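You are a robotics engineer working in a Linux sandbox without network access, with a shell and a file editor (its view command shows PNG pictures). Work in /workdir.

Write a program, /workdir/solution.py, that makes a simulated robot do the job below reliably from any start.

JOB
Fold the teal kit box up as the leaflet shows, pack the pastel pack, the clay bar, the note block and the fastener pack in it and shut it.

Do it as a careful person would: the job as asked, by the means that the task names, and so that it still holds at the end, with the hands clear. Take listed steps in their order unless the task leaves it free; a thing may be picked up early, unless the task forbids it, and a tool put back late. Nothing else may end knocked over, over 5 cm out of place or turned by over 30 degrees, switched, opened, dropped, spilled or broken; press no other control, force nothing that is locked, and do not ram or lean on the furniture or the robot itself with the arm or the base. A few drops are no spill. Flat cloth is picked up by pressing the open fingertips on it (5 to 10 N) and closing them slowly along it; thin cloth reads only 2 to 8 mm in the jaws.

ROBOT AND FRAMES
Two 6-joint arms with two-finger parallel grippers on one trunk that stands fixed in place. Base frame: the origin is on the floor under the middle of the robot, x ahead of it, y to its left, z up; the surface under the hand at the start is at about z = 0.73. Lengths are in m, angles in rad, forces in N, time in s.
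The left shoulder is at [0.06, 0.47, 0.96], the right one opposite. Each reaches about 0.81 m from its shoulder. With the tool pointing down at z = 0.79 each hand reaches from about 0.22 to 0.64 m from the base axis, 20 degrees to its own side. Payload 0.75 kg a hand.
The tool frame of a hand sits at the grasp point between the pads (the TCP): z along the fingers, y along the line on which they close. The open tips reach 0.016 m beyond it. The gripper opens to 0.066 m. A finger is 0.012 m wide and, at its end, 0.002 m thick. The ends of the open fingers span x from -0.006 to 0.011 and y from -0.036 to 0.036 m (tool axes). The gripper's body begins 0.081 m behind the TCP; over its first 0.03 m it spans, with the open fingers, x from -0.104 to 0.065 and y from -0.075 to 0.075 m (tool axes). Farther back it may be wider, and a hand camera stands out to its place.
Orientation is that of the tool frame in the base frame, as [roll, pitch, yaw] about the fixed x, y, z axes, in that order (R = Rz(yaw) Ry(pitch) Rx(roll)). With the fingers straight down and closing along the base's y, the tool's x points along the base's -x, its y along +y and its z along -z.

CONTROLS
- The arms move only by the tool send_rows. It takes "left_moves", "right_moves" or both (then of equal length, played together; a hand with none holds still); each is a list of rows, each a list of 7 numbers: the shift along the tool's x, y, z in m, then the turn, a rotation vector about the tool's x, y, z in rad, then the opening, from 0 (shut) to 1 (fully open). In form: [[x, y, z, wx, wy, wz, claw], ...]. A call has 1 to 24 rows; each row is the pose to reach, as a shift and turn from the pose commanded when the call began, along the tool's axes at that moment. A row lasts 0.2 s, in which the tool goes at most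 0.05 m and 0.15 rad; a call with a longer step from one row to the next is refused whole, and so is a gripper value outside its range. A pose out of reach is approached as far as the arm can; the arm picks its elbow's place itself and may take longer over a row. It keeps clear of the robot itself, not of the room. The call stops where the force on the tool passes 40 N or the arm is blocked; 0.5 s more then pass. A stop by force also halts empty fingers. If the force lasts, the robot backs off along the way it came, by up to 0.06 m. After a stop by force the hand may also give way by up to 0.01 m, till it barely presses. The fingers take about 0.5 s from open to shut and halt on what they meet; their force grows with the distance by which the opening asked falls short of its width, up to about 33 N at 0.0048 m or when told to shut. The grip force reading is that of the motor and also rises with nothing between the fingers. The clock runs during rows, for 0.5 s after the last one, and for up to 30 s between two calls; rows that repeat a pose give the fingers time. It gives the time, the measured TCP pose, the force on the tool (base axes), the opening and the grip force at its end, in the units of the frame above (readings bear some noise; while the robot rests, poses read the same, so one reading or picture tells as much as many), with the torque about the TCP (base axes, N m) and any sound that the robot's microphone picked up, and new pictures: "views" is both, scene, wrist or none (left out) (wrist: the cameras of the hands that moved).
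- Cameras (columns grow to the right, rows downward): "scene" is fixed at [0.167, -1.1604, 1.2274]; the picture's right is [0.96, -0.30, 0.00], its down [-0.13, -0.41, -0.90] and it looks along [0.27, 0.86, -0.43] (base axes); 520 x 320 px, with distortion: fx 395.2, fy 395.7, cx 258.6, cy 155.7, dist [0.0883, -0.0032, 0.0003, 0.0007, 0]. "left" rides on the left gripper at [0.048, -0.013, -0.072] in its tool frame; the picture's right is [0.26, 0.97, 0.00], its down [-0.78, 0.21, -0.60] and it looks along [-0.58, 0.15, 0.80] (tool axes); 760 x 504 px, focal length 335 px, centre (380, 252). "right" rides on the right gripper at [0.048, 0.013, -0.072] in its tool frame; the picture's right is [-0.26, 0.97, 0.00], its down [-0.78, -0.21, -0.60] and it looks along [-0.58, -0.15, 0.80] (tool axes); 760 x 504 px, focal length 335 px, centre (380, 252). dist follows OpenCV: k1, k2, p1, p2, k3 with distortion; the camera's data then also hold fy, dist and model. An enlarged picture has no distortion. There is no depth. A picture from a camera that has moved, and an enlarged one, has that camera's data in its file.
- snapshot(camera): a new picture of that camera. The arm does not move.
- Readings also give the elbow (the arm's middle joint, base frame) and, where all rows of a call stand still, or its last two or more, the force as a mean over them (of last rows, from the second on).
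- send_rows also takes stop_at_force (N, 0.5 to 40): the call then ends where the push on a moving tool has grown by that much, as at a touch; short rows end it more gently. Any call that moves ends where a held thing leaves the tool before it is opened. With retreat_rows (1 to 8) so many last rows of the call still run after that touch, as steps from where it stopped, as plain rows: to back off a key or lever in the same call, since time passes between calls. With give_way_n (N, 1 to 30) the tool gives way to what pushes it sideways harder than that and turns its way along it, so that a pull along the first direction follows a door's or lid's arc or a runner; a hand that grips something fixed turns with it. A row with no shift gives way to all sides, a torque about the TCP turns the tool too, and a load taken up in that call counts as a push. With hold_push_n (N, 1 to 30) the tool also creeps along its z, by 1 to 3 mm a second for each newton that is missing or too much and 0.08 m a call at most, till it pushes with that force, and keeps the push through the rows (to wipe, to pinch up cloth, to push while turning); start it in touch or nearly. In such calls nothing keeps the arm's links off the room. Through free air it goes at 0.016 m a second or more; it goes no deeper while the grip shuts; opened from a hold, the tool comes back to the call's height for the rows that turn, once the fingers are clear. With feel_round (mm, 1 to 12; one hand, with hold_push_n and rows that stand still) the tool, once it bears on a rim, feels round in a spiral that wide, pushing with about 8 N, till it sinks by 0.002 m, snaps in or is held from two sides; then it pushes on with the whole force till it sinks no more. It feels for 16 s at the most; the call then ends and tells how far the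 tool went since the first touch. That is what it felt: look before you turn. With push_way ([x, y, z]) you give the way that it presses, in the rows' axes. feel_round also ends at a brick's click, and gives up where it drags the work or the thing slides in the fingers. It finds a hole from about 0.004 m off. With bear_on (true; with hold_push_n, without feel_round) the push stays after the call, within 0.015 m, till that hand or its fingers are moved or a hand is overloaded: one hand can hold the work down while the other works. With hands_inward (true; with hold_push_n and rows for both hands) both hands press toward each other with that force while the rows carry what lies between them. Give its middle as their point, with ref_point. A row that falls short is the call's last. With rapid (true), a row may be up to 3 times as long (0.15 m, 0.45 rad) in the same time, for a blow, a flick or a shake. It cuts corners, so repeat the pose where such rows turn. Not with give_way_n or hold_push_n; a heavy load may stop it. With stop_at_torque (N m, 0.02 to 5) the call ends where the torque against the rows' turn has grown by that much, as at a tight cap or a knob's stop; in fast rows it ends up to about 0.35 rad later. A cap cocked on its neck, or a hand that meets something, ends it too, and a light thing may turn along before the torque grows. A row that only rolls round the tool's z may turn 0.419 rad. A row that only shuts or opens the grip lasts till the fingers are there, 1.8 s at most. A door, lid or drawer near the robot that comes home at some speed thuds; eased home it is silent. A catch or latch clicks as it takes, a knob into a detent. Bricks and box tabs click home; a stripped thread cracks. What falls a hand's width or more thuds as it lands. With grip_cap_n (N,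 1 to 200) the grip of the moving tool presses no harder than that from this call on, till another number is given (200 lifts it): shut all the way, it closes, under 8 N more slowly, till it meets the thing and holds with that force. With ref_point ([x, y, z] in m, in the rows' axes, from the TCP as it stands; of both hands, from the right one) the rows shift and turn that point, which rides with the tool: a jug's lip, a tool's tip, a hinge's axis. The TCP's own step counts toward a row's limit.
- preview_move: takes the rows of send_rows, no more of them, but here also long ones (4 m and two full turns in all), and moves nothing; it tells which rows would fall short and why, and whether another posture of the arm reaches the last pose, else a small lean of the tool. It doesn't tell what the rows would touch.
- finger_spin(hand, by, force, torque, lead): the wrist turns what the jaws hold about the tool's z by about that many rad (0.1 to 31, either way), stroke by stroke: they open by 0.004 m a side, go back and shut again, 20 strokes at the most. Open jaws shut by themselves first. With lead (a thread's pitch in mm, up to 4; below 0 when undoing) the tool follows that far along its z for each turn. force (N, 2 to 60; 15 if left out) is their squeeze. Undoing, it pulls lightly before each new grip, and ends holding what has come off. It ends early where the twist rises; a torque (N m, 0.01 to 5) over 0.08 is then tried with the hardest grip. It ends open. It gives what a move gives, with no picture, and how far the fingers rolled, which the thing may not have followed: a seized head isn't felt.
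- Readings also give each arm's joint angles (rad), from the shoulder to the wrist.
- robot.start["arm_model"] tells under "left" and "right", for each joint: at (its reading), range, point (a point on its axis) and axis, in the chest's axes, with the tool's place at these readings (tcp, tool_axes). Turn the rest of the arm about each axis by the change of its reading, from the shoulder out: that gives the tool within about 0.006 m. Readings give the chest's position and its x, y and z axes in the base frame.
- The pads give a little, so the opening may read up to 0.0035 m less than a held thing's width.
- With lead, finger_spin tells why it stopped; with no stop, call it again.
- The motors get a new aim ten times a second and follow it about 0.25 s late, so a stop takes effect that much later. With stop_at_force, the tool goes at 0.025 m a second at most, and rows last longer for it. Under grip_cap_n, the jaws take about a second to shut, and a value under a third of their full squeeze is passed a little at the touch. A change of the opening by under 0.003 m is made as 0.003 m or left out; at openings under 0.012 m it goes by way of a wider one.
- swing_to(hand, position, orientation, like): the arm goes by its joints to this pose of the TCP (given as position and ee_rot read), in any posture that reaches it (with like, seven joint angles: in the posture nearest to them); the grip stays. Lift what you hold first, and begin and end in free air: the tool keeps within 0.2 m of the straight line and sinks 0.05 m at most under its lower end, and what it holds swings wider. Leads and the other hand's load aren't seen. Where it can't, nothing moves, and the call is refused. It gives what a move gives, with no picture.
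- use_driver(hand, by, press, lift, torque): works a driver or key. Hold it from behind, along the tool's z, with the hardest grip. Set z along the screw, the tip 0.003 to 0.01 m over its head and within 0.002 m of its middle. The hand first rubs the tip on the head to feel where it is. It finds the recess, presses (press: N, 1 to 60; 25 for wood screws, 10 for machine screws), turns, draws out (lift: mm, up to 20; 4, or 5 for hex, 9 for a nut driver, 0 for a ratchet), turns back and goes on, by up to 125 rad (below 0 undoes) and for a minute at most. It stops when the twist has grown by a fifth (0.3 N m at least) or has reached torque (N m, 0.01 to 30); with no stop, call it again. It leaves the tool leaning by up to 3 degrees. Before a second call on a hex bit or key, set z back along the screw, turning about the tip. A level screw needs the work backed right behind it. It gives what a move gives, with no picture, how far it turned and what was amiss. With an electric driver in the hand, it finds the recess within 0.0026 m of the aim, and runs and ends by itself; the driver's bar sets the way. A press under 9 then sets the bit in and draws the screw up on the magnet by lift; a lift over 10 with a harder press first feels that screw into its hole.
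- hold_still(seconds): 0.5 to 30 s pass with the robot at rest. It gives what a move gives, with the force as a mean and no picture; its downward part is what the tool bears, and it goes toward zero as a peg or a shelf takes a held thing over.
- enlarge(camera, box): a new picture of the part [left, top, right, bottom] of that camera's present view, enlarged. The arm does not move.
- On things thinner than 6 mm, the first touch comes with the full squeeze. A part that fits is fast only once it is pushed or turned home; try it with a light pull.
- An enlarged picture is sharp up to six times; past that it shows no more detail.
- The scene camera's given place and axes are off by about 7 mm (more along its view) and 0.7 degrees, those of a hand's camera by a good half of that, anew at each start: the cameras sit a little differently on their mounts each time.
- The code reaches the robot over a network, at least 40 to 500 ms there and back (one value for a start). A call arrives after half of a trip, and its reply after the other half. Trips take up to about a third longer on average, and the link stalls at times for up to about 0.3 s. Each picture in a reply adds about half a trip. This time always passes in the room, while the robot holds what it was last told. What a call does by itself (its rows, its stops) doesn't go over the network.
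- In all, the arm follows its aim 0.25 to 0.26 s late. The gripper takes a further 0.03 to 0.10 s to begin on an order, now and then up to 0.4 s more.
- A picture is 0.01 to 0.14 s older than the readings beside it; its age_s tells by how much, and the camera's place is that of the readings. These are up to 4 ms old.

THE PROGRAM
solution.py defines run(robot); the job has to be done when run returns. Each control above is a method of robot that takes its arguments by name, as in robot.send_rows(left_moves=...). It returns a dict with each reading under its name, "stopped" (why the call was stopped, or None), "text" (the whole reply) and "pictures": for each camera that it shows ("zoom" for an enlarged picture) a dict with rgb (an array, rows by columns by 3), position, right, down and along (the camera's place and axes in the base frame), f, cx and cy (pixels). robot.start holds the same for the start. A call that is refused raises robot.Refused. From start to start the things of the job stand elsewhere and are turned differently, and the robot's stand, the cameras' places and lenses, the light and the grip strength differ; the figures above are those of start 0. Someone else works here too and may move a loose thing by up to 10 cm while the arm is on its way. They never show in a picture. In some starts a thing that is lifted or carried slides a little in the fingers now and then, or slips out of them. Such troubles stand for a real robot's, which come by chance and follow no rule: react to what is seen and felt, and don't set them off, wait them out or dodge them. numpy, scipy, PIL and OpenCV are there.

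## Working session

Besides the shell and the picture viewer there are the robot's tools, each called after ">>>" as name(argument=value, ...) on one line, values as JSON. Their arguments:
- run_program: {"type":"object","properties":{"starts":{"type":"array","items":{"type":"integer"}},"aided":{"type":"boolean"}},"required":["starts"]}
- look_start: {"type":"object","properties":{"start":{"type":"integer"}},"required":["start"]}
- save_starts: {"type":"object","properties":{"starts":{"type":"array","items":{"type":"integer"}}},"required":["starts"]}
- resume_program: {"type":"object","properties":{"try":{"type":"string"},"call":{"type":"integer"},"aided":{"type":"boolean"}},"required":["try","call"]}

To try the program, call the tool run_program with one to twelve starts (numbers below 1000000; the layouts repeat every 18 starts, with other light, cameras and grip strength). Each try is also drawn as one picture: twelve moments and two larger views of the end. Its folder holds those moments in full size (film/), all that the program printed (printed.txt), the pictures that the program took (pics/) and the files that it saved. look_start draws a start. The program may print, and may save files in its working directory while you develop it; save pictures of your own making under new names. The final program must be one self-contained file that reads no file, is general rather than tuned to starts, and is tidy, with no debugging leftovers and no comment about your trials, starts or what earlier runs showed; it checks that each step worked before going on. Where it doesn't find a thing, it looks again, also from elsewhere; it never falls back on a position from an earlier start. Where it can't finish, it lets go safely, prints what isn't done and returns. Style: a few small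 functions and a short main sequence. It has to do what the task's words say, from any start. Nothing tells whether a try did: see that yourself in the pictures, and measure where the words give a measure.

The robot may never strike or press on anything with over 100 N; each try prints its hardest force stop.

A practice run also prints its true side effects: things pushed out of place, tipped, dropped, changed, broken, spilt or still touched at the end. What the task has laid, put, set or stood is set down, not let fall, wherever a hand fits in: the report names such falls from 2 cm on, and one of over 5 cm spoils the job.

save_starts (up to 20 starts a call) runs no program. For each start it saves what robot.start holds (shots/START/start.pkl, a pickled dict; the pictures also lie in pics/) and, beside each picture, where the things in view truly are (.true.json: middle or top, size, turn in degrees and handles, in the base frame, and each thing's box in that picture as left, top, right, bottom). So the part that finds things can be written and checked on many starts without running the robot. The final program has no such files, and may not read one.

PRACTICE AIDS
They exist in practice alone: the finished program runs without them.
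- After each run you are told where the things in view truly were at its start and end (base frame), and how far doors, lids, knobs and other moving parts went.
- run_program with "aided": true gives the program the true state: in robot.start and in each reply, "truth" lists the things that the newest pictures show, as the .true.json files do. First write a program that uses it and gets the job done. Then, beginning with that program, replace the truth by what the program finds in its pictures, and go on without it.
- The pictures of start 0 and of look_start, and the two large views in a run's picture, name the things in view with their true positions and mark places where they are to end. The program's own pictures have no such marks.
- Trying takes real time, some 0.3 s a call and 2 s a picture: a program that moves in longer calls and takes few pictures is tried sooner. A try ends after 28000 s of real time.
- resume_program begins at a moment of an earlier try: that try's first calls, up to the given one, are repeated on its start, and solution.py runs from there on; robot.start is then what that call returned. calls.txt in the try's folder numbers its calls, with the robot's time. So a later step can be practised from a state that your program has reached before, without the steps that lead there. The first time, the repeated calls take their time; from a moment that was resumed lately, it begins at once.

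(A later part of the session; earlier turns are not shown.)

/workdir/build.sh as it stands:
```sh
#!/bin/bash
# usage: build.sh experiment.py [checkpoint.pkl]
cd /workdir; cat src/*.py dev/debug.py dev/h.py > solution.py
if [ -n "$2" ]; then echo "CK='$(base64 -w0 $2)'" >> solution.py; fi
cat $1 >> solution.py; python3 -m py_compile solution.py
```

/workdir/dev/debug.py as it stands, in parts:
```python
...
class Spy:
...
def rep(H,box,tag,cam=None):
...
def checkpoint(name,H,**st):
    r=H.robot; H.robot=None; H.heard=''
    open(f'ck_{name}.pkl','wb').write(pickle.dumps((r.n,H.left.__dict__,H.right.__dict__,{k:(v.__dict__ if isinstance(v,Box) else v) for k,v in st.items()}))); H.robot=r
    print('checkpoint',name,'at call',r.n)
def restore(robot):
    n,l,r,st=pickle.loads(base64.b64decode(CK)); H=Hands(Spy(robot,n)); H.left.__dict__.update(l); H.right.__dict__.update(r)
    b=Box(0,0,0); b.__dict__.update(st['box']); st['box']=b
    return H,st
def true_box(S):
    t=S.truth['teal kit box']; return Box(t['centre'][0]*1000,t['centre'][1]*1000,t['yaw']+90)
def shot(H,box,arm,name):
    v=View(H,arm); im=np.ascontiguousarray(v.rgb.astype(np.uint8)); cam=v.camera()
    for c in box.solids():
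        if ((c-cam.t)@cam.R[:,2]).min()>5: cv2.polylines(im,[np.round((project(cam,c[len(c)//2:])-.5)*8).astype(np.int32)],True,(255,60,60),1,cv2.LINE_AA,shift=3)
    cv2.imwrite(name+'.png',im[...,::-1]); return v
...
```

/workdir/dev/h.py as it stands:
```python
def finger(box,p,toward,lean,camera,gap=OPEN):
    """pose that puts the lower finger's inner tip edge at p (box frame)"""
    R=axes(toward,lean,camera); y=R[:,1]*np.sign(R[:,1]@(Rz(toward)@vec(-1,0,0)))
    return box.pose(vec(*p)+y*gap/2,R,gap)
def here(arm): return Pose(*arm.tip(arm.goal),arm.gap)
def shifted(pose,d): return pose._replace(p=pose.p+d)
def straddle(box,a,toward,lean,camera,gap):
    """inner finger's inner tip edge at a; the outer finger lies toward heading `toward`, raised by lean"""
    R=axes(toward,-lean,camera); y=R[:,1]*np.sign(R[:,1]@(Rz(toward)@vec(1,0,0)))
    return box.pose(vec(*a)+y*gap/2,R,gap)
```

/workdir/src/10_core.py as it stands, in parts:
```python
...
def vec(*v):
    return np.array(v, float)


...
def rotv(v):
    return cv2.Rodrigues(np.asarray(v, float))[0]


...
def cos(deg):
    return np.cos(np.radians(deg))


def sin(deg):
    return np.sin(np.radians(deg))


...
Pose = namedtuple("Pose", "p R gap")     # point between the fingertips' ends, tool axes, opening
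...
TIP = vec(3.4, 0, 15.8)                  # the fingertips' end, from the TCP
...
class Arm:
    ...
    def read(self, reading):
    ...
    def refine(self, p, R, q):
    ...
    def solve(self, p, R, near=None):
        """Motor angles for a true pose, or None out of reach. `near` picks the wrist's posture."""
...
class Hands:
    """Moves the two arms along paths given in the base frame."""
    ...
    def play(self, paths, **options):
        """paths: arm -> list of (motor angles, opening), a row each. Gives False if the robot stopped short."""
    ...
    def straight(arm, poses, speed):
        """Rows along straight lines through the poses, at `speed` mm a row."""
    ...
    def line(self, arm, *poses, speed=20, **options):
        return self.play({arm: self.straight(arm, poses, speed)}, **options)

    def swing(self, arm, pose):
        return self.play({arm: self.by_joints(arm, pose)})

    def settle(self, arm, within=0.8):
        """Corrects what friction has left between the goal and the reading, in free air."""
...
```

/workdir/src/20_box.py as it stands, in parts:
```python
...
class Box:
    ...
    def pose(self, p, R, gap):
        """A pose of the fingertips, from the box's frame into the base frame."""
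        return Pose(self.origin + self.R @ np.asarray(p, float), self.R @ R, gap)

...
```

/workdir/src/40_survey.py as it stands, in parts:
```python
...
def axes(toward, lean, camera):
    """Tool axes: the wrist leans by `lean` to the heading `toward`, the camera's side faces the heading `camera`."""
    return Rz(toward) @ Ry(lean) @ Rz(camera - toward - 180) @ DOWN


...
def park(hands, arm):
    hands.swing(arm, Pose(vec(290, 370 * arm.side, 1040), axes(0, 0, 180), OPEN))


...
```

>>> resume_program(try="runs/010_start7", call=51, aided=true)

```text
start 7: the program ran to its end; ended at 154 s after 23 calls; force stops 1, the hardest at 44 N; side effects: none; picture: runs/014_start7/film.png
truly, at the start (base frame, m): teal kit box middle [0.335, -0.153, 0.731], turned -84.0 degrees; pastel pack middle [0.423, 0.202, 0.747], turned -82.0 degrees; teal kit box inside top [0.337, -0.152, 0.733], turned -84.0 degrees; clay bar middle [0.333, 0.19, 0.748], turned -82.0 degrees; note block middle [0.436, 0.1, 0.747], turned -82.0 degrees; fastener pack middle [0.347, 0.088, 0.748], turned -82.0 degrees; school goods board middle [0.384, 0.151, 0.734], turned -82.0 degrees; teal kit box left front ear middle [0.235, -0.06, 0.731], turned to -0.0 degrees (shut 90.0, open 0.0); teal kit box left side middle [0.325, -0.05, 0.731], turned to 0.0 degrees (shut 90.0, open 0.0); teal kit box front wall middle [0.248, -0.162, 0.731], turned to -0.0 degrees (shut 90.0, open 0.0); teal kit box wall top middle [0.223, -0.164, 0.731], turned to -0.0 degrees (shut 90.0, open 0.0); teal kit box inner wall middle [0.198, -0.167, 0.731], turned to -0.0 degrees (shut 90.0, open 0.0); teal kit box left back ear middle [0.412, -0.041, 0.731], turned to 0.0 degrees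 (shut 90.0, open 0.0); teal kit box left lid wing middle [0.499, -0.042, 0.731], turned to 0.0 degrees (shut 90.0, open 0.0); teal kit box back wall middle [0.423, -0.143, 0.731], turned to -0.0 degrees (shut 90.0, open 0.0); teal kit box right front ear middle [0.256, -0.265, 0.731], turned to -0.0 degrees (shut 90.0, open 0.0)
truly, at the end (base frame, m): teal kit box middle [0.331, -0.153, 0.732], turned -83.0 degrees; pastel pack middle [0.423, 0.202, 0.747], turned -82.0 degrees; teal kit box inside top [0.333, -0.153, 0.733], turned -83.0 degrees; clay bar middle [0.333, 0.19, 0.748], turned -82.0 degrees; note block middle [0.436, 0.1, 0.747], turned -82.0 degrees; fastener pack middle [0.347, 0.088, 0.748], turned -82.0 degrees; teal kit box right side middle [0.343, -0.256, 0.732], turned to 1.1 degrees (shut 90.0, open 0.0); teal kit box right back ear middle [0.43, -0.245, 0.732], turned to 0.1 degrees (shut 90.0, open 0.0); teal kit box right front ear middle [0.253, -0.266, 0.732], turned to 0.7 degrees (shut 90.0, open 0.0); teal kit box back wall middle [0.419, -0.143, 0.732], turned to -0.0 degrees (shut 90.0, open 0.0); teal kit box front wall middle [0.243, -0.164, 0.732], turned to 0.0 degrees (shut 90.0, open 0.0); teal kit box wall top middle [0.219, -0.166, 0.732], turned to 0.2 degrees (shut 90.0, open 0.0); teal kit box right lid wing middle [0.515, -0.225, 0.732], turned to 0.3 degrees (shut 90.0, open 0.0); teal kit box inner wall middle [0.194, -0.169, 0.732], turned to 0.2 degrees (shut 90.0, open 0.0); teal kit box lid middle [0.501, -0.133, 0.732], turned to 0.0 degrees (shut 90.0, open 0.0); teal kit box left side middle [0.319, -0.051, 0.732], turned to 0.7 degrees (shut 90.0, open 0.0)
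truly, parts that move: teal kit box left front ear turns from 90 (shut) to 0 (open) degrees: -0 at the start, -0 to -0 on the way, -0 at the end; teal kit box left side turns from 90 (shut) to 0 (open) degrees: 0 at the start, 0 to 0.7 on the way, 0.7 at the end; teal kit box front wall turns from 90 (shut) to 0 (open) degrees: -0 at the start, -0 to 0.9 on the way, 0 at the end; teal kit box wall top turns from 90 (shut) to 0 (open) degrees: -0 at the start, -0.1 to 0.2 on the way, 0.2 at the end; teal kit box inner wall turns from 90 (shut) to 0 (open) degrees: -0 at the start, -0 to 0.2 on the way, 0.2 at the end; teal kit box left back ear turns from 90 (shut) to 0 (open) degrees: 0 at the start, 0 to 0.1 on the way, 0.1 at the end; teal kit box left lid wing turns from 90 (shut) to 0 (open) degrees: 0 at the start, 0 to 0 on the way, 0 at the end; teal kit box back wall turns from 90 (shut) to 0 (open) degrees: -0 at the start, -0.7 to 0.1 on the way, -0 at the end
[58] above:  box(-8 -3 -1 y-0 t0) |r 1 -101 7.9 e 0.8 -0.9 1.2 F -3 -3 3 w60.2
[59] pressed:  box(-8 -3 -1 y-0 t0) |r 3 -99 1.0 e 2.7 0.8 3.3 F -5 -5 9 w60.2
[60] closed:  box(-7 -3 -1 y1 t0) |r 4 -98 1.0 e 3.6 1.8 3.3 F -4 -2 8 w53.8
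grip 4.6
[62] lean 2: RS=6 box(-7 -3 -1 y-0 t0) |r 4 -98 3.2 e 3.6 -1.1 3.2 F -5 -4 9 w53.4
grip 4.1
[63] lean 6: RS=10 box(-7 -3 -1 y-0 t0) |r 4 -98 4.9 e 3.7 -1.3 3.1 F -5 -5 8 w53.1
grip 3.3
[64] lean 12:  box(-7 -6 -1 y1 t0) |r 4 -94 5.9 e 4.1 1.8 1.4 F 0 1 1 w24.3
grip 0.2
[66] lean 20:  box(-7 -6 -1 y1 t0) |r 2 -81 5.4 e 2.1 0.3 2.2 F -5 -4 3 w0.6
grip 0.1
[67] lean 30:  box(-6 -3 -1 y-0 t0) |r 4 -71 3.3 e 3.5 -1.2 4.1 F -5 -6 8 w0.0
grip 0.1
[68] lean 40:  box(-6 -3 -1 y-0 t0) |r 3 -71 3.6 e 3.4 -1.0 4.6 F -5 -7 9 w0.0
grip 0.0
[69] lean 45:  box(-6 -3 -1 y-0 t0) |r 3 -71 3.7 e 3.5 -1.2 4.7 F -4 -6 8 w0.3
grip 0.0
   ! 71 stopped in row 1 (right hand): the force on the tool passed its limit at 44 N (the readings are from after the stop); the commanded pose is now the measured one
[71] open:  box(-2 5 2 y1 t1) |r 9 -79 24.0 e 0.0 0.0 0.0 F -2 -2 1 w53.8
[73] released: RS=1 box(-12 -3 -0 y1 t0) |r -1 -104 60.7 e -1.3 -1.0 0.7 F 5 3 -2 w65.6
[74] 10s: RS=1 box(-12 -3 -0 y1 t0) |r -1 -104 60.7 e -1.3 -1.0 0.7 F 5 3 -2 w65.6
```

```bash
cd /workdir; cat > dev/e9.py <<'E'
def run(robot):
    H,st=restore(robot); box=st['box']; L,Rr=H.left,H.right
    A=lambda z,lean,gap: straddle(box,(0,-70,z),-90,lean,180,gap)
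    H.swing(Rr,A(60,-3,60)); H.line(Rr,A(8,-3,60)); H.settle(Rr); rep(H,box,'above','scene')
    H.line(Rr,A(-5,-3,60),speed=2); rep(H,box,'pressed')
    H.play({Rr:[(Rr.goal,0)]*8},grip_cap_n=11); rep(H,box,'closed'); print('grip',H.robot.last['right_gripper_force'])
    w=Rr.width; d=w-43
    def gap(lean):
        th=lean+3+np.degrees(np.arcsin(d*sin(lean+3)/43)); return np.hypot(d+43*cos(th),43*sin(th))
    for leans in ((5,12,20,28),(35,42)):
        path=H.straight(Rr,[A(-5,l,gap(l)) for l in leans],6)
        H.play({Rr:[(q,0) for q,g in path]}); rep(H,box,f'lean {leans[-1]}'); print('grip',H.robot.last['right_gripper_force'])
    shot(H,box,Rr,'c')
    H.line(Rr,A(8,42,66),speed=5); rep(H,box,'open')
    H.line(Rr,A(40,42,66),A(60,0,66),speed=10); rep(H,box,'released','right')
    H.robot.hold_still(seconds=10); rep(H,box,'10s')
E
./build.sh dev/e9.py runs/010_start7/ck_survey.pkl
```

```text
(no output)
```

>>> resume_program(try="runs/010_start7", call=51, aided=true)

```text
start 7: the program ran to its end; ended at 145 s after 16 calls; force stops 0; side effects: none; picture: runs/015_start7/film.png
truly, at the start (base frame, m): teal kit box middle [0.335, -0.153, 0.731], turned -84.0 degrees; pastel pack middle [0.423, 0.202, 0.747], turned -82.0 degrees; teal kit box inside top [0.337, -0.152, 0.733], turned -84.0 degrees; clay bar middle [0.333, 0.19, 0.748], turned -82.0 degrees; note block middle [0.436, 0.1, 0.747], turned -82.0 degrees; fastener pack middle [0.347, 0.088, 0.748], turned -82.0 degrees; school goods board middle [0.384, 0.151, 0.734], turned -82.0 degrees; teal kit box left front ear middle [0.235, -0.06, 0.731], turned to -0.0 degrees (shut 90.0, open 0.0); teal kit box left side middle [0.325, -0.05, 0.731], turned to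 0.0 degrees (shut 90.0, open 0.0); teal kit box front wall middle [0.248, -0.162, 0.731], turned to -0.0 degrees (shut 90.0, open 0.0); teal kit box wall top middle [0.223, -0.164, 0.731], turned to -0.0 degrees (shut 90.0, open 0.0); teal kit box inner wall middle [0.198, -0.167, 0.731], turned to -0.0 degrees (shut 90.0, open 0.0); teal kit box left back ear middle [0.412, -0.041, 0.731], turned to 0.0 degrees (shut 90.0, open 0.0); teal kit box left lid wing middle [0.499, -0.042, 0.731], turned to 0.0 degrees (shut 90.0, open 0.0); teal kit box back wall middle [0.423, -0.143, 0.731], turned to -0.0 degrees (shut 90.0, open 0.0); teal kit box right front ear middle [0.256, -0.265, 0.731], turned to -0.0 degrees (shut 90.0, open 0.0)
truly, at the end (base frame, m): teal kit box middle [0.342, -0.145, 0.731], turned -84.0 degrees; pastel pack middle [0.423, 0.202, 0.747], turned -82.0 degrees; teal kit box inside top [0.344, -0.145, 0.733], turned -84.0 degrees; clay bar middle [0.333, 0.19, 0.748], turned -82.0 degrees; note block middle [0.436, 0.1, 0.747], turned -82.0 degrees; fastener pack middle [0.347, 0.088, 0.748], turned -82.0 degrees; teal kit box right side middle [0.353, -0.248, 0.736], turned to 12.0 degrees (shut 90.0, open 0.0); teal kit box right front ear middle [0.263, -0.257, 0.736], turned to 0.0 degrees (shut 90.0, open 0.0); teal kit box right back ear middle [0.44, -0.238, 0.736], turned to 0.1 degrees (shut 90.0, open 0.0); teal kit box front wall middle [0.255, -0.155, 0.732], turned to 0.2 degrees (shut 90.0, open 0.0); teal kit box back wall middle [0.43, -0.136, 0.732], turned to 0.1 degrees (shut 90.0, open 0.0); teal kit box wall top middle [0.23, -0.157, 0.732], turned to -0.0 degrees (shut 90.0, open 0.0); teal kit box inner wall middle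 [0.205, -0.16, 0.732], turned to -0.0 degrees (shut 90.0, open 0.0); teal kit box right lid wing middle [0.525, -0.22, 0.732], turned to 0.0 degrees (shut 90.0, open 0.0); teal kit box lid middle [0.513, -0.128, 0.732], turned to -0.1 degrees (shut 90.0, open 0.0); teal kit box left side middle [0.332, -0.043, 0.732], turned to 0.0 degrees (shut 90.0, open 0.0)
truly, parts that move: teal kit box left front ear turns from 90 (shut) to 0 (open) degrees: -0 at the start, -0 to 0.1 on the way, 0.1 at the end; teal kit box left side turns from 90 (shut) to 0 (open) degrees: 0 at the start, 0 to 0 on the way, 0 at the end; teal kit box front wall turns from 90 (shut) to 0 (open) degrees: -0 at the start, -0 to 0.2 on the way, 0.2 at the end; teal kit box wall top turns from 90 (shut) to 0 (open) degrees: -0 at the start, -0 to -0 on the way, -0 at the end; teal kit box inner wall turns from 90 (shut) to 0 (open) degrees: -0 at the start, -0 to -0 on the way, -0 at the end; teal kit box left back ear turns from 90 (shut) to 0 (open) degrees: 0 at the start, 0 to 0.3 on the way, 0.3 at the end; teal kit box left lid wing turns from 90 (shut) to 0 (open) degrees: 0 at the start, 0 to 0 on the way, 0 at the end; teal kit box back wall turns from 90 (shut) to 0 (open) degrees: -0 at the start, -0 to 0.1 on the way, 0.1 at the end
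[58] above:  box(-8 -3 -1 y-0 t0) |r 1 -101 6.7 e 1.2 -1.1 0.3 F 2 -0 2 w60.2
[59] pressed:  box(-8 -2 -1 y-0 t0) |r -2 -101 0.9 e -1.5 -1.0 7.5 F -13 -7 25 w60.8
[60] closed:  box(-6 -7 -1 y-0 t0) |r 0 -102 0.8 e 0.0 -2.3 7.4 F -10 -9 25 w53.1
grip 9.3
[61] lean 28: RS=30 box(-1 1 -1 y-0 t0) |r 5 -95 14.2 e 5.5 -2.2 7.1 F -2 -4 3 w45.4
grip 0.0
[62] lean 42: RS=12 box(-1 -0 -0 y-0 t0) |r 2 -86 13.2 e 2.3 2.3 1.6 F -3 -5 3 w9.3
grip 0.1
[64] open: RS=12 box(-1 5 -1 y-0 t0) |r 2 -92 31.6 e 1.7 2.0 1.5 F 4 5 -5 w65.9
[66] released: RS=12 box(-1 5 -1 y-0 t0) |r -0 -101 60.6 e -0.0 2.0 0.6 F 5 3 -3 w65.9
[67] 10s: RS=12 box(-1 5 -1 y-0 t0) |r -0 -101 60.6 e -0.0 2.0 0.6 F 5 3 -3 w65.9
```

```bash
cd /workdir; cat > dev/e9.py <<'E'
def go(H,arm,poses,speed,gap=None,**o):
    path=H.straight(arm,poses,speed)
    return H.play({arm:[(q,g if gap is None else gap) for q,g in path]},**o)
def run(robot):
    H,st=restore(robot); box=st['box']; L,Rr=H.left,H.right
    A=lambda z,lean,gap: straddle(box,(0,-77,z),-90,lean,180,gap)
    H.swing(Rr,A(60,-3,54)); H.line(Rr,A(8,-3,54)); H.settle(Rr); rep(H,box,'above','scene')
    H.line(Rr,A(-5,-3,54),speed=2); rep(H,box,'pressed')
    H.play({Rr:[(Rr.goal,0)]*6},grip_cap_n=7); rep(H,box,'closed'); print('grip',H.robot.last['right_gripper_force'])
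    w=Rr.width
    go(H,Rr,[A(-6,l,w-1) for l in (10,25,45)],6,0); rep(H,box,'lean 45'); print('grip',H.robot.last['right_gripper_force'])
    shot(H,box,Rr,'c')
    H.line(Rr,A(6,45,w),A(8,45,60),speed=5); rep(H,box,'open')
    H.line(Rr,A(40,30,66),A(60,0,66),speed=10); rep(H,box,'released','right')
    def P(th,gap,r=22): return box.pose((0,-81.5-r*cos(th),1.5+r*sin(th)),axes(-90,90-th,180),gap)
    H.line(Rr,P(50,40,60),P(50,40),speed=10); rep(H,box,'straddled')
    for th0,th,wait in ((50,70,0),(50,90,0),(70,90,20),(70,112,0),(90,125,0),(100,70,0)):
        H.line(Rr,P(th0,30),speed=8)
        H.play({Rr:[(Rr.goal,0)]*5},grip_cap_n=12); rep(H,box,'pinched')
        go(H,Rr,[P(t,0) for t in np.linspace(th0,th,4)[1:]],8,0)
        if wait: H.robot.hold_still(seconds=wait)
        rep(H,box,f'at {th}')
        H.line(Rr,P(th+(-12 if th>th0 else 12),30),speed=5); rep(H,box,'   rest')
    checkpoint('side',H,box=box)
E
./build.sh dev/e9.py runs/010_start7/ck_survey.pkl
```

```text
(no output)
```

>>> resume_program(try="runs/010_start7", call=51, aided=true)

```text
start 7: the program ran to its end; ended at 208 s after 40 calls; force stops 0; side effects: none; picture: runs/016_start7/film.png
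truly, at the start (base frame, m): teal kit box middle [0.335, -0.153, 0.731], turned -84.0 degrees; pastel pack middle [0.423, 0.202, 0.747], turned -82.0 degrees; teal kit box inside top [0.337, -0.152, 0.733], turned -84.0 degrees; clay bar middle [0.333, 0.19, 0.748], turned -82.0 degrees; note block middle [0.436, 0.1, 0.747], turned -82.0 degrees; fastener pack middle [0.347, 0.088, 0.748], turned -82.0 degrees; school goods board middle [0.384, 0.151, 0.734], turned -82.0 degrees; teal kit box left front ear middle [0.235, -0.06, 0.731], turned to -0.0 degrees (shut 90.0, open 0.0); teal kit box left side middle [0.325, -0.05, 0.731], turned to 0.0 degrees (shut 90.0, open 0.0); teal kit box front wall middle [0.248, -0.162, 0.731], turned to -0.0 degrees (shut 90.0, open 0.0); teal kit box wall top middle [0.223, -0.164, 0.731], turned to -0.0 degrees (shut 90.0, open 0.0); teal kit box inner wall middle [0.198, -0.167, 0.731], turned to -0.0 degrees (shut 90.0, open 0.0); teal kit box left back ear middle [0.412, -0.041, 0.731], turned to 0.0 degrees (shut 90.0, open 0.0); teal kit box left lid wing middle [0.499, -0.042, 0.731], turned to 0.0 degrees (shut 90.0, open 0.0); teal kit box back wall middle [0.423, -0.143, 0.731], turned to -0.0 degrees (shut 90.0, open 0.0); teal kit box right front ear middle [0.256, -0.265, 0.731], turned to -0.0 degrees (shut 90.0, open 0.0)
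truly, at the end (base frame, m): teal kit box middle [0.339, -0.151, 0.731], turned -84.0 degrees; pastel pack middle [0.423, 0.202, 0.747], turned -82.0 degrees; teal kit box inside top [0.341, -0.151, 0.733], turned -84.0 degrees; clay bar middle [0.333, 0.19, 0.748], turned -82.0 degrees; note block middle [0.436, 0.1, 0.747], turned -82.0 degrees; fastener pack middle [0.347, 0.088, 0.748], turned -82.0 degrees; teal kit box right side middle [0.35, -0.254, 0.732], turned to 0.3 degrees (shut 90.0, open 0.0); teal kit box right back ear middle [0.437, -0.244, 0.732], turned to 0.4 degrees (shut 90.0, open 0.0); teal kit box right front ear middle [0.26, -0.264, 0.732], turned to 0.4 degrees (shut 90.0, open 0.0); teal kit box back wall middle [0.427, -0.142, 0.732], turned to 0.0 degrees (shut 90.0, open 0.0); teal kit box front wall middle [0.251, -0.161, 0.732], turned to 0.4 degrees (shut 90.0, open 0.0); teal kit box wall top middle [0.226, -0.164, 0.732], turned to 0.0 degrees (shut 90.0, open 0.0); teal kit box inner wall middle [0.202, -0.166, 0.732], turned to -0.0 degrees (shut 90.0, open 0.0); teal kit box right lid wing middle [0.522, -0.225, 0.732], turned to 0.0 degrees (shut 90.0, open 0.0); teal kit box left side middle [0.328, -0.049, 0.731], turned to -0.0 degrees (shut 90.0, open 0.0); teal kit box lid middle [0.509, -0.133, 0.732], turned to -0.0 degrees (shut 90.0, open 0.0)
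truly, parts that move: teal kit box left front ear turns from 90 (shut) to 0 (open) degrees: -0 at the start, -0 to -0 on the way, -0 at the end; teal kit box left side turns from 90 (shut) to 0 (open) degrees: 0 at the start, 0 to 0 on the way, -0 at the end; teal kit box front wall turns from 90 (shut) to 0 (open) degrees: -0 at the start, -0 to 0.4 on the way, 0.4 at the end; teal kit box wall top turns from 90 (shut) to 0 (open) degrees: -0 at the start, -0 to -0 on the way, 0 at the end; teal kit box inner wall turns from 90 (shut) to 0 (open) degrees: -0 at the start, -0 to -0 on the way, -0 at the end; teal kit box left back ear turns from 90 (shut) to 0 (open) degrees: 0 at the start, 0 to 0.2 on the way, 0.2 at the end; teal kit box left lid wing turns from 90 (shut) to 0 (open) degrees: 0 at the start, 0 to 0 on the way, 0 at the end; teal kit box back wall turns from 90 (shut) to 0 (open) degrees: -0 at the start, -0 to -0 on the way, 0 at the end
[58] above:  box(-8 -3 -1 y-0 t0) |r 1 -105 6.5 e 1.0 -0.8 -0.1 F 5 3 -3 w54.1
[59] pressed:  box(-8 -3 -1 y-0 t0) |r 0 -105 0.7 e 0.3 -0.7 7.1 F -8 -5 28 w54.4
[60] closed:  box(-7 -4 -1 y-0 t0) |r 0 -105 0.6 e 0.2 -1.4 7.0 F -10 -6 30 w53.1
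grip 5.1
[61] lean 45:  box(-5 -7 -0 y1 t0) |r 2 -93 13.6 e 1.6 2.4 1.2 F -4 -5 4 w12.2
grip 0.1
[63] open:  box(-4 -1 -1 y-0 t0) |r 1 -96 30.4 e 1.4 2.3 1.1 F 4 5 -5 w59.8
[65] released:  box(-4 -1 -1 y-0 t0) |r -0 -108 60.8 e -0.3 2.1 0.8 F 5 3 -3 w64.0
[66] straddled:  box(-4 -1 -1 y-0 t0) |r -0 -91 19.2 e -0.3 4.3 0.9 F -3 -1 4 w40.0
[68] pinched:  box(-4 -1 -1 y-0 t0) |r 2 -90 18.8 e 1.7 6.0 0.5 F -2 -1 4 w0.0
[69] at 70:  box(-4 -1 -1 y-0 t0) |r -0 -85 23.4 e -0.3 3.7 1.2 F -1 -2 -4 w0.0
[70]    rest:  box(-4 -1 -1 y-0 t0) |r -1 -89 21.2 e -0.9 4.2 1.0 F 0 1 3 w30.1
[72] pinched:  box(-4 -1 -1 y-0 t0) |r -1 -91 19.1 e -1.4 4.7 0.7 F -0 1 1 w0.0
[73] at 90:  box(-4 -1 -1 y-0 t0) |r -1 -79 24.7 e -0.7 2.5 1.2 F -5 -3 1 w0.0
[74]    rest:  box(-4 -1 -1 y-0 t0) |r -0 -83 24.7 e -0.2 2.8 1.6 F 5 4 -3 w30.4
[76] pinched:  box(-4 -1 -1 y-0 t0) |r -1 -87 22.4 e -0.6 2.0 0.2 F 1 0 1 w0.0
[78] at 90:  box(-4 -1 -1 y-0 t0) |r -1 -80 24.6 e -0.9 2.0 1.1 F -4 -3 2 w0.0
[79]    rest:  box(-4 -1 -1 y-0 t0) |r 1 -83 23.9 e 0.6 3.0 0.8 F 5 3 -4 w29.8
[81] pinched:  box(-4 -1 -1 y-0 t0) |r -1 -86 21.3 e -0.8 2.9 -0.9 F 0 1 1 w0.0
[82] at 112:  box(-4 -1 -1 y-0 t0) |r 0 -70 24.0 e 0.5 3.3 2.1 F -5 -4 2 w0.0
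[83]    rest:  box(-4 -1 -1 y-0 t0) |r 0 -74 25.0 e 0.5 3.3 1.8 F 5 3 -3 w30.1
[85] pinched:  box(-4 -1 -1 y-0 t0) |r 0 -77 25.3 e 0.2 4.4 1.8 F 3 3 -3 w0.6
[86] at 125:  box(-4 -1 -1 y-0 t0) |r 0 -66 22.0 e 0.3 2.8 2.5 F -3 -5 2 w0.6
[87]    rest:  box(-4 -1 -1 y-0 t0) |r 1 -70 22.9 e 0.7 3.1 1.1 F 4 4 -4 w30.4
[89] pinched:  box(-4 -1 -1 y-0 t0) |r -0 -75 25.0 e -0.5 3.0 1.8 F 3 3 -3 w0.0
[90] at 70:  box(-4 -1 -1 y-0 t0) |r -1 -85 23.4 e -0.5 3.7 1.2 F 1 1 3 w0.0
[91]    rest:  box(-4 -1 -1 y-0 t0) |r -0 -82 24.6 e -0.5 2.3 1.4 F -4 -3 2 w30.1
checkpoint side at call 91
```

```bash
cd /workdir; python3 - <<'E'
s=open('dev/e9.py').read()
s=s.replace("H.line(Rr,A(-5,-3,54),speed=2); rep(H,box,'pressed')","H.line(Rr,A(-0.5,-2.5,54),speed=2); rep(H,box,'pressed')")
s=s.replace("    w=Rr.width\n","    w=Rr.width\n    go(H,Rr,[A(-5,-2.5,w)],3,0)\n")
s=s.replace("    def P(","    if H.robot.truth['right side']['now']<10: return\n    def P(")
s=s.replace("rep(H,box,'straddled')","H.settle(Rr); rep(H,box,'straddled')").replace("; rep(H,box,'pinched')","")
open('dev/e9.py','w').write(s)
E
./build.sh dev/e9.py runs/010_start7/ck_survey.pkl
```

```text
(no output)
```

>>> resume_program(try="runs/010_start7", call=51, aided=true)

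```text
start 7: the program ran to its end; ended at 215 s after 45 calls; force stops 0; side effects: none; picture: runs/017_start7/film.png
truly, at the start (base frame, m): teal kit box middle [0.335, -0.153, 0.731], turned -84.0 degrees; pastel pack middle [0.423, 0.202, 0.747], turned -82.0 degrees; teal kit box inside top [0.337, -0.152, 0.733], turned -84.0 degrees; clay bar middle [0.333, 0.19, 0.748], turned -82.0 degrees; note block middle [0.436, 0.1, 0.747], turned -82.0 degrees; fastener pack middle [0.347, 0.088, 0.748], turned -82.0 degrees; school goods board middle [0.384, 0.151, 0.734], turned -82.0 degrees; teal kit box left front ear middle [0.235, -0.06, 0.731], turned to -0.0 degrees (shut 90.0, open 0.0); teal kit box left side middle [0.325, -0.05, 0.731], turned to 0.0 degrees (shut 90.0, open 0.0); teal kit box front wall middle [0.248, -0.162, 0.731], turned to -0.0 degrees (shut 90.0, open 0.0); teal kit box wall top middle [0.223, -0.164, 0.731], turned to -0.0 degrees (shut 90.0, open 0.0); teal kit box inner wall middle [0.198, -0.167, 0.731], turned to -0.0 degrees (shut 90.0, open 0.0); teal kit box left back ear middle [0.412, -0.041, 0.731], turned to 0.0 degrees (shut 90.0, open 0.0); teal kit box left lid wing middle [0.499, -0.042, 0.731], turned to 0.0 degrees (shut 90.0, open 0.0); teal kit box back wall middle [0.423, -0.143, 0.731], turned to -0.0 degrees (shut 90.0, open 0.0); teal kit box right front ear middle [0.256, -0.265, 0.731], turned to -0.0 degrees (shut 90.0, open 0.0)
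truly, at the end (base frame, m): teal kit box middle [0.342, -0.129, 0.732], turned -88.0 degrees; pastel pack middle [0.423, 0.202, 0.747], turned -82.0 degrees; teal kit box inside top [0.344, -0.129, 0.733], turned -88.0 degrees; clay bar middle [0.333, 0.19, 0.748], turned -82.0 degrees; note block middle [0.436, 0.1, 0.747], turned -82.0 degrees; fastener pack middle [0.347, 0.088, 0.748], turned -82.0 degrees; teal kit box right side middle [0.345, -0.232, 0.737], turned to 14.0 degrees (shut 90.0, open 0.0); teal kit box right back ear middle [0.433, -0.229, 0.737], turned to 0.1 degrees (shut 90.0, open 0.0); teal kit box right front ear middle [0.255, -0.234, 0.737], turned to -0.0 degrees (shut 90.0, open 0.0); teal kit box back wall middle [0.431, -0.127, 0.732], turned to -0.0 degrees (shut 90.0, open 0.0); teal kit box front wall middle [0.254, -0.132, 0.732], turned to 0.2 degrees (shut 90.0, open 0.0); teal kit box wall top middle [0.229, -0.132, 0.732], turned to -0.0 degrees (shut 90.0, open 0.0); teal kit box right lid wing middle [0.519, -0.217, 0.732], turned to 0.2 degrees (shut 90.0, open 0.0); teal kit box inner wall middle [0.205, -0.133, 0.732], turned to -0.0 degrees (shut 90.0, open 0.0); teal kit box lid middle [0.514, -0.124, 0.732], turned to 0.0 degrees (shut 90.0, open 0.0); teal kit box left side middle [0.34, -0.026, 0.732], turned to 0.0 degrees (shut 90.0, open 0.0)
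truly, parts that move: teal kit box left front ear turns from 90 (shut) to 0 (open) degrees: -0 at the start, -0 to -0 on the way, -0 at the end; teal kit box left side turns from 90 (shut) to 0 (open) degrees: 0 at the start, 0 to 0 on the way, 0 at the end; teal kit box front wall turns from 90 (shut) to 0 (open) degrees: -0 at the start, -0 to 0.2 on the way, 0.2 at the end; teal kit box wall top turns from 90 (shut) to 0 (open) degrees: -0 at the start, -0 to -0 on the way, -0 at the end; teal kit box inner wall turns from 90 (shut) to 0 (open) degrees: -0 at the start, -0 to -0 on the way, -0 at the end; teal kit box left back ear turns from 90 (shut) to 0 (open) degrees: 0 at the start, 0 to 0.1 on the way, 0.1 at the end; teal kit box left lid wing turns from 90 (shut) to 0 (open) degrees: 0 at the start, 0 to 0 on the way, 0 at the end; teal kit box back wall turns from 90 (shut) to 0 (open) degrees: -0 at the start, -0 to 0.1 on the way, -0 at the end
[58] above:  box(-8 -3 -1 y-0 t0) |r 1 -105 6.5 e 1.0 -0.8 -0.1 F 5 3 -3 w54.1
[59] pressed:  box(-7 -2 -1 y-0 t0) |r 2 -105 0.9 e 2.1 -0.8 2.6 F -7 -5 12 w53.8
[60] closed:  box(-6 -3 -1 y-0 t0) |r 3 -102 1.2 e 3.5 1.8 2.8 F -4 -2 10 w45.1
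grip 8.3
[62] lean 45: RS=17 box(-4 -1 -1 y-0 t0) |r 4 -91 12.7 e 3.6 1.4 3.1 F -3 -3 2 w24.3
grip 0.1
[64] open: RS=15 box(-0 9 -1 y-3 t0) |r 1 -96 30.7 e 1.4 2.5 1.5 F 5 5 -6 w59.8
[66] released: RS=15 box(-0 9 -1 y-3 t0) |r -0 -107 60.0 e -0.4 2.7 -0.0 F 5 4 -3 w64.0
[71] straddled: RS=14 box(-0 12 -1 y-3 t0) |r 0 -95 20.0 e 0.2 0.3 1.6 F -4 -0 3 w40.0
[74] at 70: RS=15 box(-1 18 -0 y-4 t0) |r 1 -90 23.5 e 1.2 -1.1 1.3 F -0 -2 -4 w0.0
[75]    rest: RS=15 box(-1 18 -0 y-4 t0) |r 0 -91 21.4 e 0.3 2.0 1.2 F 2 0 3 w30.1
[78] at 90: RS=14 box(-1 21 -0 y-4 t0) |r -0 -80 24.3 e -0.1 1.8 0.8 F -5 -4 3 w0.6
[79]    rest: RS=14 box(-1 21 -0 y-4 t0) |r 1 -83 24.1 e 1.1 3.1 1.1 F 5 3 -4 w30.4
[83] at 90: RS=14 box(-1 21 -0 y-4 t0) |r -1 -79 24.3 e -1.1 2.4 0.8 F -4 -3 2 w0.0
[84]    rest: RS=14 box(-1 21 -0 y-4 t0) |r -0 -83 23.7 e -0.2 2.9 0.7 F 5 3 -3 w30.1
[87] at 112: RS=14 box(-1 21 -0 y-4 t0) |r -0 -70 23.5 e -0.1 3.0 1.6 F -4 -5 2 w0.0
[88]    rest: RS=14 box(-1 21 -0 y-4 t0) |r -0 -74 24.5 e -0.1 3.4 1.3 F 5 4 -3 w29.4
[91] at 125: RS=14 box(-1 21 -0 y-4 t0) |r -1 -65 21.4 e -1.0 4.0 1.9 F -4 -5 2 w0.6
[92]    rest: RS=14 box(-1 21 -0 y-4 t0) |r 1 -70 23.0 e 0.7 3.2 1.3 F 5 4 -4 w29.8
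[95] at 70: RS=14 box(-1 21 -0 y-4 t0) |r -0 -86 23.8 e -0.3 3.3 1.6 F 1 2 3 w0.0
[96]    rest: RS=14 box(-1 21 -0 y-4 t0) |r -1 -82 23.9 e -0.5 3.0 0.6 F -4 -3 0 w29.8
checkpoint side at call 96
```

```bash
cd /workdir
cat > dev/e10.py <<'E'
def run(robot):
    H=Hands(Spy(robot)); rng=np.random.default_rng(int(H.right.q[0]*1e4)%1000); log=[]
    tb=true_box(H.robot)
    def rec(arm,before,kind):
        r=H.robot.last; qc=arm.refine(arm.sent[0]+arm.sent[1]@TIP,arm.sent[1],arm.goal)
        log.append(dict(arm=arm.name,kind=kind,before=before,goal=arm.goal.copy(),qc=qc,q=arm.q.copy(),F=arm.force.copy(),T=vec(*r[arm.name+'_ft_torque']),lean=arm.lean.copy()))
    for arm,other in ((H.right,H.left),(H.left,H.right)):
        park(H,other); n=0
        while n<22:
            p=vec(rng.uniform(290,400),rng.uniform(-220,-40) if arm.side<0 else rng.uniform(-150,150),rng.uniform(840,880))
            R=axes(rng.uniform(-180,180),rng.uniform(0,42),rng.uniform(60,300)); q=arm.solve(p,R)
            if q is None or q[2]<0.5 or abs(q[4])<0.4 or (p-R[:,2]*150)[0]<250: continue
            n+=1; b=arm.q.copy(); H.swing(arm,Pose(p,R,30)); rec(arm,b,'swing')
            for s in (25,6,2):
                b=arm.q.copy(); p=p+rng.normal(size=3)*s/1.7; R=rotv(rng.normal(size=3)*s/300)@R
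                try: H.line(arm,Pose(p,R,30),speed=8)
                except Failed: break
                rec(arm,b,s)
    pickle.dump(log,open('log.pkl','wb'))
E
./build.sh dev/e10.py
```

```text
(no output)
```

>>> run_program(starts=[7,21], aided=true)

```text
start 7: the program ran to its end; ended at 358 s after 180 calls; force stops 0; side effects: none; picture: runs/018_start7/film.png
truly, at the start (base frame, m): teal kit box middle [0.335, -0.153, 0.731], turned -84.0 degrees; pastel pack middle [0.423, 0.202, 0.747], turned -82.0 degrees; teal kit box inside top [0.337, -0.152, 0.733], turned -84.0 degrees; clay bar middle [0.333, 0.19, 0.748], turned -82.0 degrees; note block middle [0.436, 0.1, 0.747], turned -82.0 degrees; fastener pack middle [0.347, 0.088, 0.748], turned -82.0 degrees; school goods board middle [0.384, 0.151, 0.734], turned -82.0 degrees; teal kit box left front ear middle [0.235, -0.06, 0.731], turned to -0.0 degrees (shut 90.0, open 0.0); teal kit box left side middle [0.325, -0.05, 0.731], turned to 0.0 degrees (shut 90.0, open 0.0); teal kit box front wall middle [0.248, -0.162, 0.731], turned to -0.0 degrees (shut 90.0, open 0.0); teal kit box wall top middle [0.223, -0.164, 0.731], turned to -0.0 degrees (shut 90.0, open 0.0); teal kit box inner wall middle [0.198, -0.167, 0.731], turned to -0.0 degrees (shut 90.0, open 0.0); teal kit box left back ear middle [0.412, -0.041, 0.731], turned to 0.0 degrees (shut 90.0, open 0.0); teal kit box left lid wing middle [0.499, -0.042, 0.731], turned to 0.0 degrees (shut 90.0, open 0.0); teal kit box back wall middle [0.423, -0.143, 0.731], turned to -0.0 degrees (shut 90.0, open 0.0); teal kit box right front ear middle [0.256, -0.265, 0.731], turned to -0.0 degrees (shut 90.0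, open 0.0)
truly, at the end (base frame, m): teal kit box middle [0.335, -0.153, 0.731], turned -84.0 degrees; pastel pack middle [0.423, 0.202, 0.747], turned -82.0 degrees; teal kit box inside top [0.337, -0.152, 0.733], turned -84.0 degrees; clay bar middle [0.333, 0.19, 0.748], turned -82.0 degrees; note block middle [0.436, 0.1, 0.747], turned -82.0 degrees; fastener pack middle [0.347, 0.088, 0.748], turned -82.0 degrees; school goods board middle [0.384, 0.151, 0.734], turned -82.0 degrees; teal kit box left back ear middle [0.412, -0.041, 0.731], turned to 0.0 degrees (shut 90.0, open 0.0); teal kit box left side middle [0.325, -0.05, 0.731], turned to 0.0 degrees (shut 90.0, open 0.0); teal kit box left lid wing middle [0.499, -0.042, 0.731], turned to 0.0 degrees (shut 90.0, open 0.0); teal kit box left front ear middle [0.235, -0.06, 0.731], turned to -0.0 degrees (shut 90.0, open 0.0); teal kit box back wall middle [0.423, -0.143, 0.731], turned to -0.0 degrees (shut 90.0, open 0.0); teal kit box lid middle [0.506, -0.135, 0.731], turned to -0.0 degrees (shut 90.0, open 0.0); teal kit box front wall middle [0.248, -0.162, 0.731], turned to -0.0 degrees (shut 90.0, open 0.0); teal kit box lid flap middle [0.584, -0.126, 0.731], turned to 0.0 degrees (shut 90.0, open 0.0); teal kit box wall top middle [0.223, -0.164, 0.731], turned to -0.0 degrees (shut 90.0, open 0.0)
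truly, parts that move: teal kit box left front ear turns from 90 (shut) to 0 (open) degrees: -0 at the start, -0 to -0 on the way, -0 at the end; teal kit box left side turns from 90 (shut) to 0 (open) degrees: 0 at the start, 0 to 0 on the way, 0 at the end; teal kit box front wall turns from 90 (shut) to 0 (open) degrees: -0 at the start, -0 to -0 on the way, -0 at the end; teal kit box wall top turns from 90 (shut) to 0 (open) degrees: -0 at the start, -0 to -0 on the way, -0 at the end; teal kit box inner wall turns from 90 (shut) to 0 (open) degrees: -0 at the start, -0 to -0 on the way, -0 at the end; teal kit box left back ear turns from 90 (shut) to 0 (open) degrees: 0 at the start, 0 to 0 on the way, 0 at the end; teal kit box left lid wing turns from 90 (shut) to 0 (open) degrees: 0 at the start, 0 to 0 on the way, 0 at the end; teal kit box back wall turns from 90 (shut) to 0 (open) degrees: -0 at the start, -0 to -0 on the way, -0 at the end

start 21: the program ran to its end; ended at 293 s after 179 calls; force stops 0; side effects: none; picture: runs/018_start21/film.png
truly, at the start (base frame, m): teal kit box middle [0.324, -0.123, 0.731], turned -85.0 degrees; pastel pack middle [0.394, 0.191, 0.747], turned -97.0 degrees; teal kit box inside top [0.326, -0.123, 0.733], turned -85.0 degrees; clay bar middle [0.305, 0.203, 0.748], turned -97.0 degrees; note block middle [0.381, 0.089, 0.747], turned -97.0 degrees; fastener pack middle [0.292, 0.101, 0.748], turned -97.0 degrees; school goods board middle [0.344, 0.152, 0.734], turned -97.0 degrees; teal kit box left side middle [0.314, -0.021, 0.731], turned to 0.0 degrees (shut 90.0, open 0.0); teal kit box left front ear middle [0.224, -0.03, 0.731], turned to -0.0 degrees (shut 90.0, open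 0.0); teal kit box front wall middle [0.236, -0.132, 0.731], turned to -0.0 degrees (shut 90.0, open 0.0); teal kit box wall top middle [0.212, -0.134, 0.731], turned to -0.0 degrees (shut 90.0, open 0.0); teal kit box left back ear middle [0.402, -0.013, 0.731], turned to 0.0 degrees (shut 90.0, open 0.0); teal kit box inner wall middle [0.187, -0.137, 0.731], turned to 0.0 degrees (shut 90.0, open 0.0); teal kit box back wall middle [0.412, -0.115, 0.731], turned to -0.0 degrees (shut 90.0, open 0.0); teal kit box left lid wing middle [0.489, -0.014, 0.731], turned to 0.0 degrees (shut 90.0, open 0.0); teal kit box right side middle [0.334, -0.226, 0.731], turned to 0.0 degrees (shut 90.0, open 0.0)
truly, at the end (base frame, m): teal kit box middle [0.324, -0.123, 0.731], turned -85.0 degrees; pastel pack middle [0.394, 0.191, 0.747], turned -97.0 degrees; teal kit box inside top [0.326, -0.123, 0.733], turned -85.0 degrees; clay bar middle [0.305, 0.203, 0.748], turned -97.0 degrees; note block middle [0.381, 0.089, 0.747], turned -97.0 degrees; fastener pack middle [0.292, 0.101, 0.748], turned -97.0 degrees; school goods board middle [0.344, 0.152, 0.734], turned -97.0 degrees; teal kit box left side middle [0.314, -0.021, 0.731], turned to 0.0 degrees (shut 90.0, open 0.0); teal kit box left back ear middle [0.402, -0.013, 0.731], turned to 0.0 degrees (shut 90.0, open 0.0); teal kit box left front ear middle [0.224, -0.03, 0.731], turned to -0.0 degrees (shut 90.0, open 0.0); teal kit box left lid wing middle [0.489, -0.014, 0.731], turned to 0.0 degrees (shut 90.0, open 0.0); teal kit box back wall middle [0.412, -0.115, 0.731], turned to -0.0 degrees (shut 90.0, open 0.0); teal kit box front wall middle [0.236, -0.132, 0.731], turned to -0.0 degrees (shut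 90.0, open 0.0); teal kit box lid middle [0.495, -0.107, 0.731], turned to -0.0 degrees (shut 90.0, open 0.0); kit box leaflet middle [0.506, -0.511, 0.863], turned -100.0 degrees; teal kit box right front ear middle [0.244, -0.235, 0.731], turned to -0.0 degrees (shut 90.0, open 0.0)
truly, parts that move: teal kit box left side turns from 90 (shut) to 0 (open) degrees: 0 at the start, 0 to 0 on the way, 0 at the end; teal kit box left front ear turns from 90 (shut) to 0 (open) degrees: -0 at the start, -0 to -0 on the way, -0 at the end; teal kit box front wall turns from 90 (shut) to 0 (open) degrees: -0 at the start, -0 to -0 on the way, -0 at the end; teal kit box wall top turns from 90 (shut) to 0 (open) degrees: -0 at the start, -0 to -0 on the way, -0 at the end; teal kit box left back ear turns from 90 (shut) to 0 (open) degrees: 0 at the start, 0 to 0 on the way, 0 at the end; teal kit box inner wall turns from 90 (shut) to 0 (open) degrees: 0 at the start, 0 to 0 on the way, 0 at the end; teal kit box back wall turns from 90 (shut) to 0 (open) degrees: -0 at the start, -0 to -0 on the way, -0 at the end; teal kit box left lid wing turns from 90 (shut) to 0 (open) degrees: 0 at the start, 0 to 0 on the way, 0 at the end
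```

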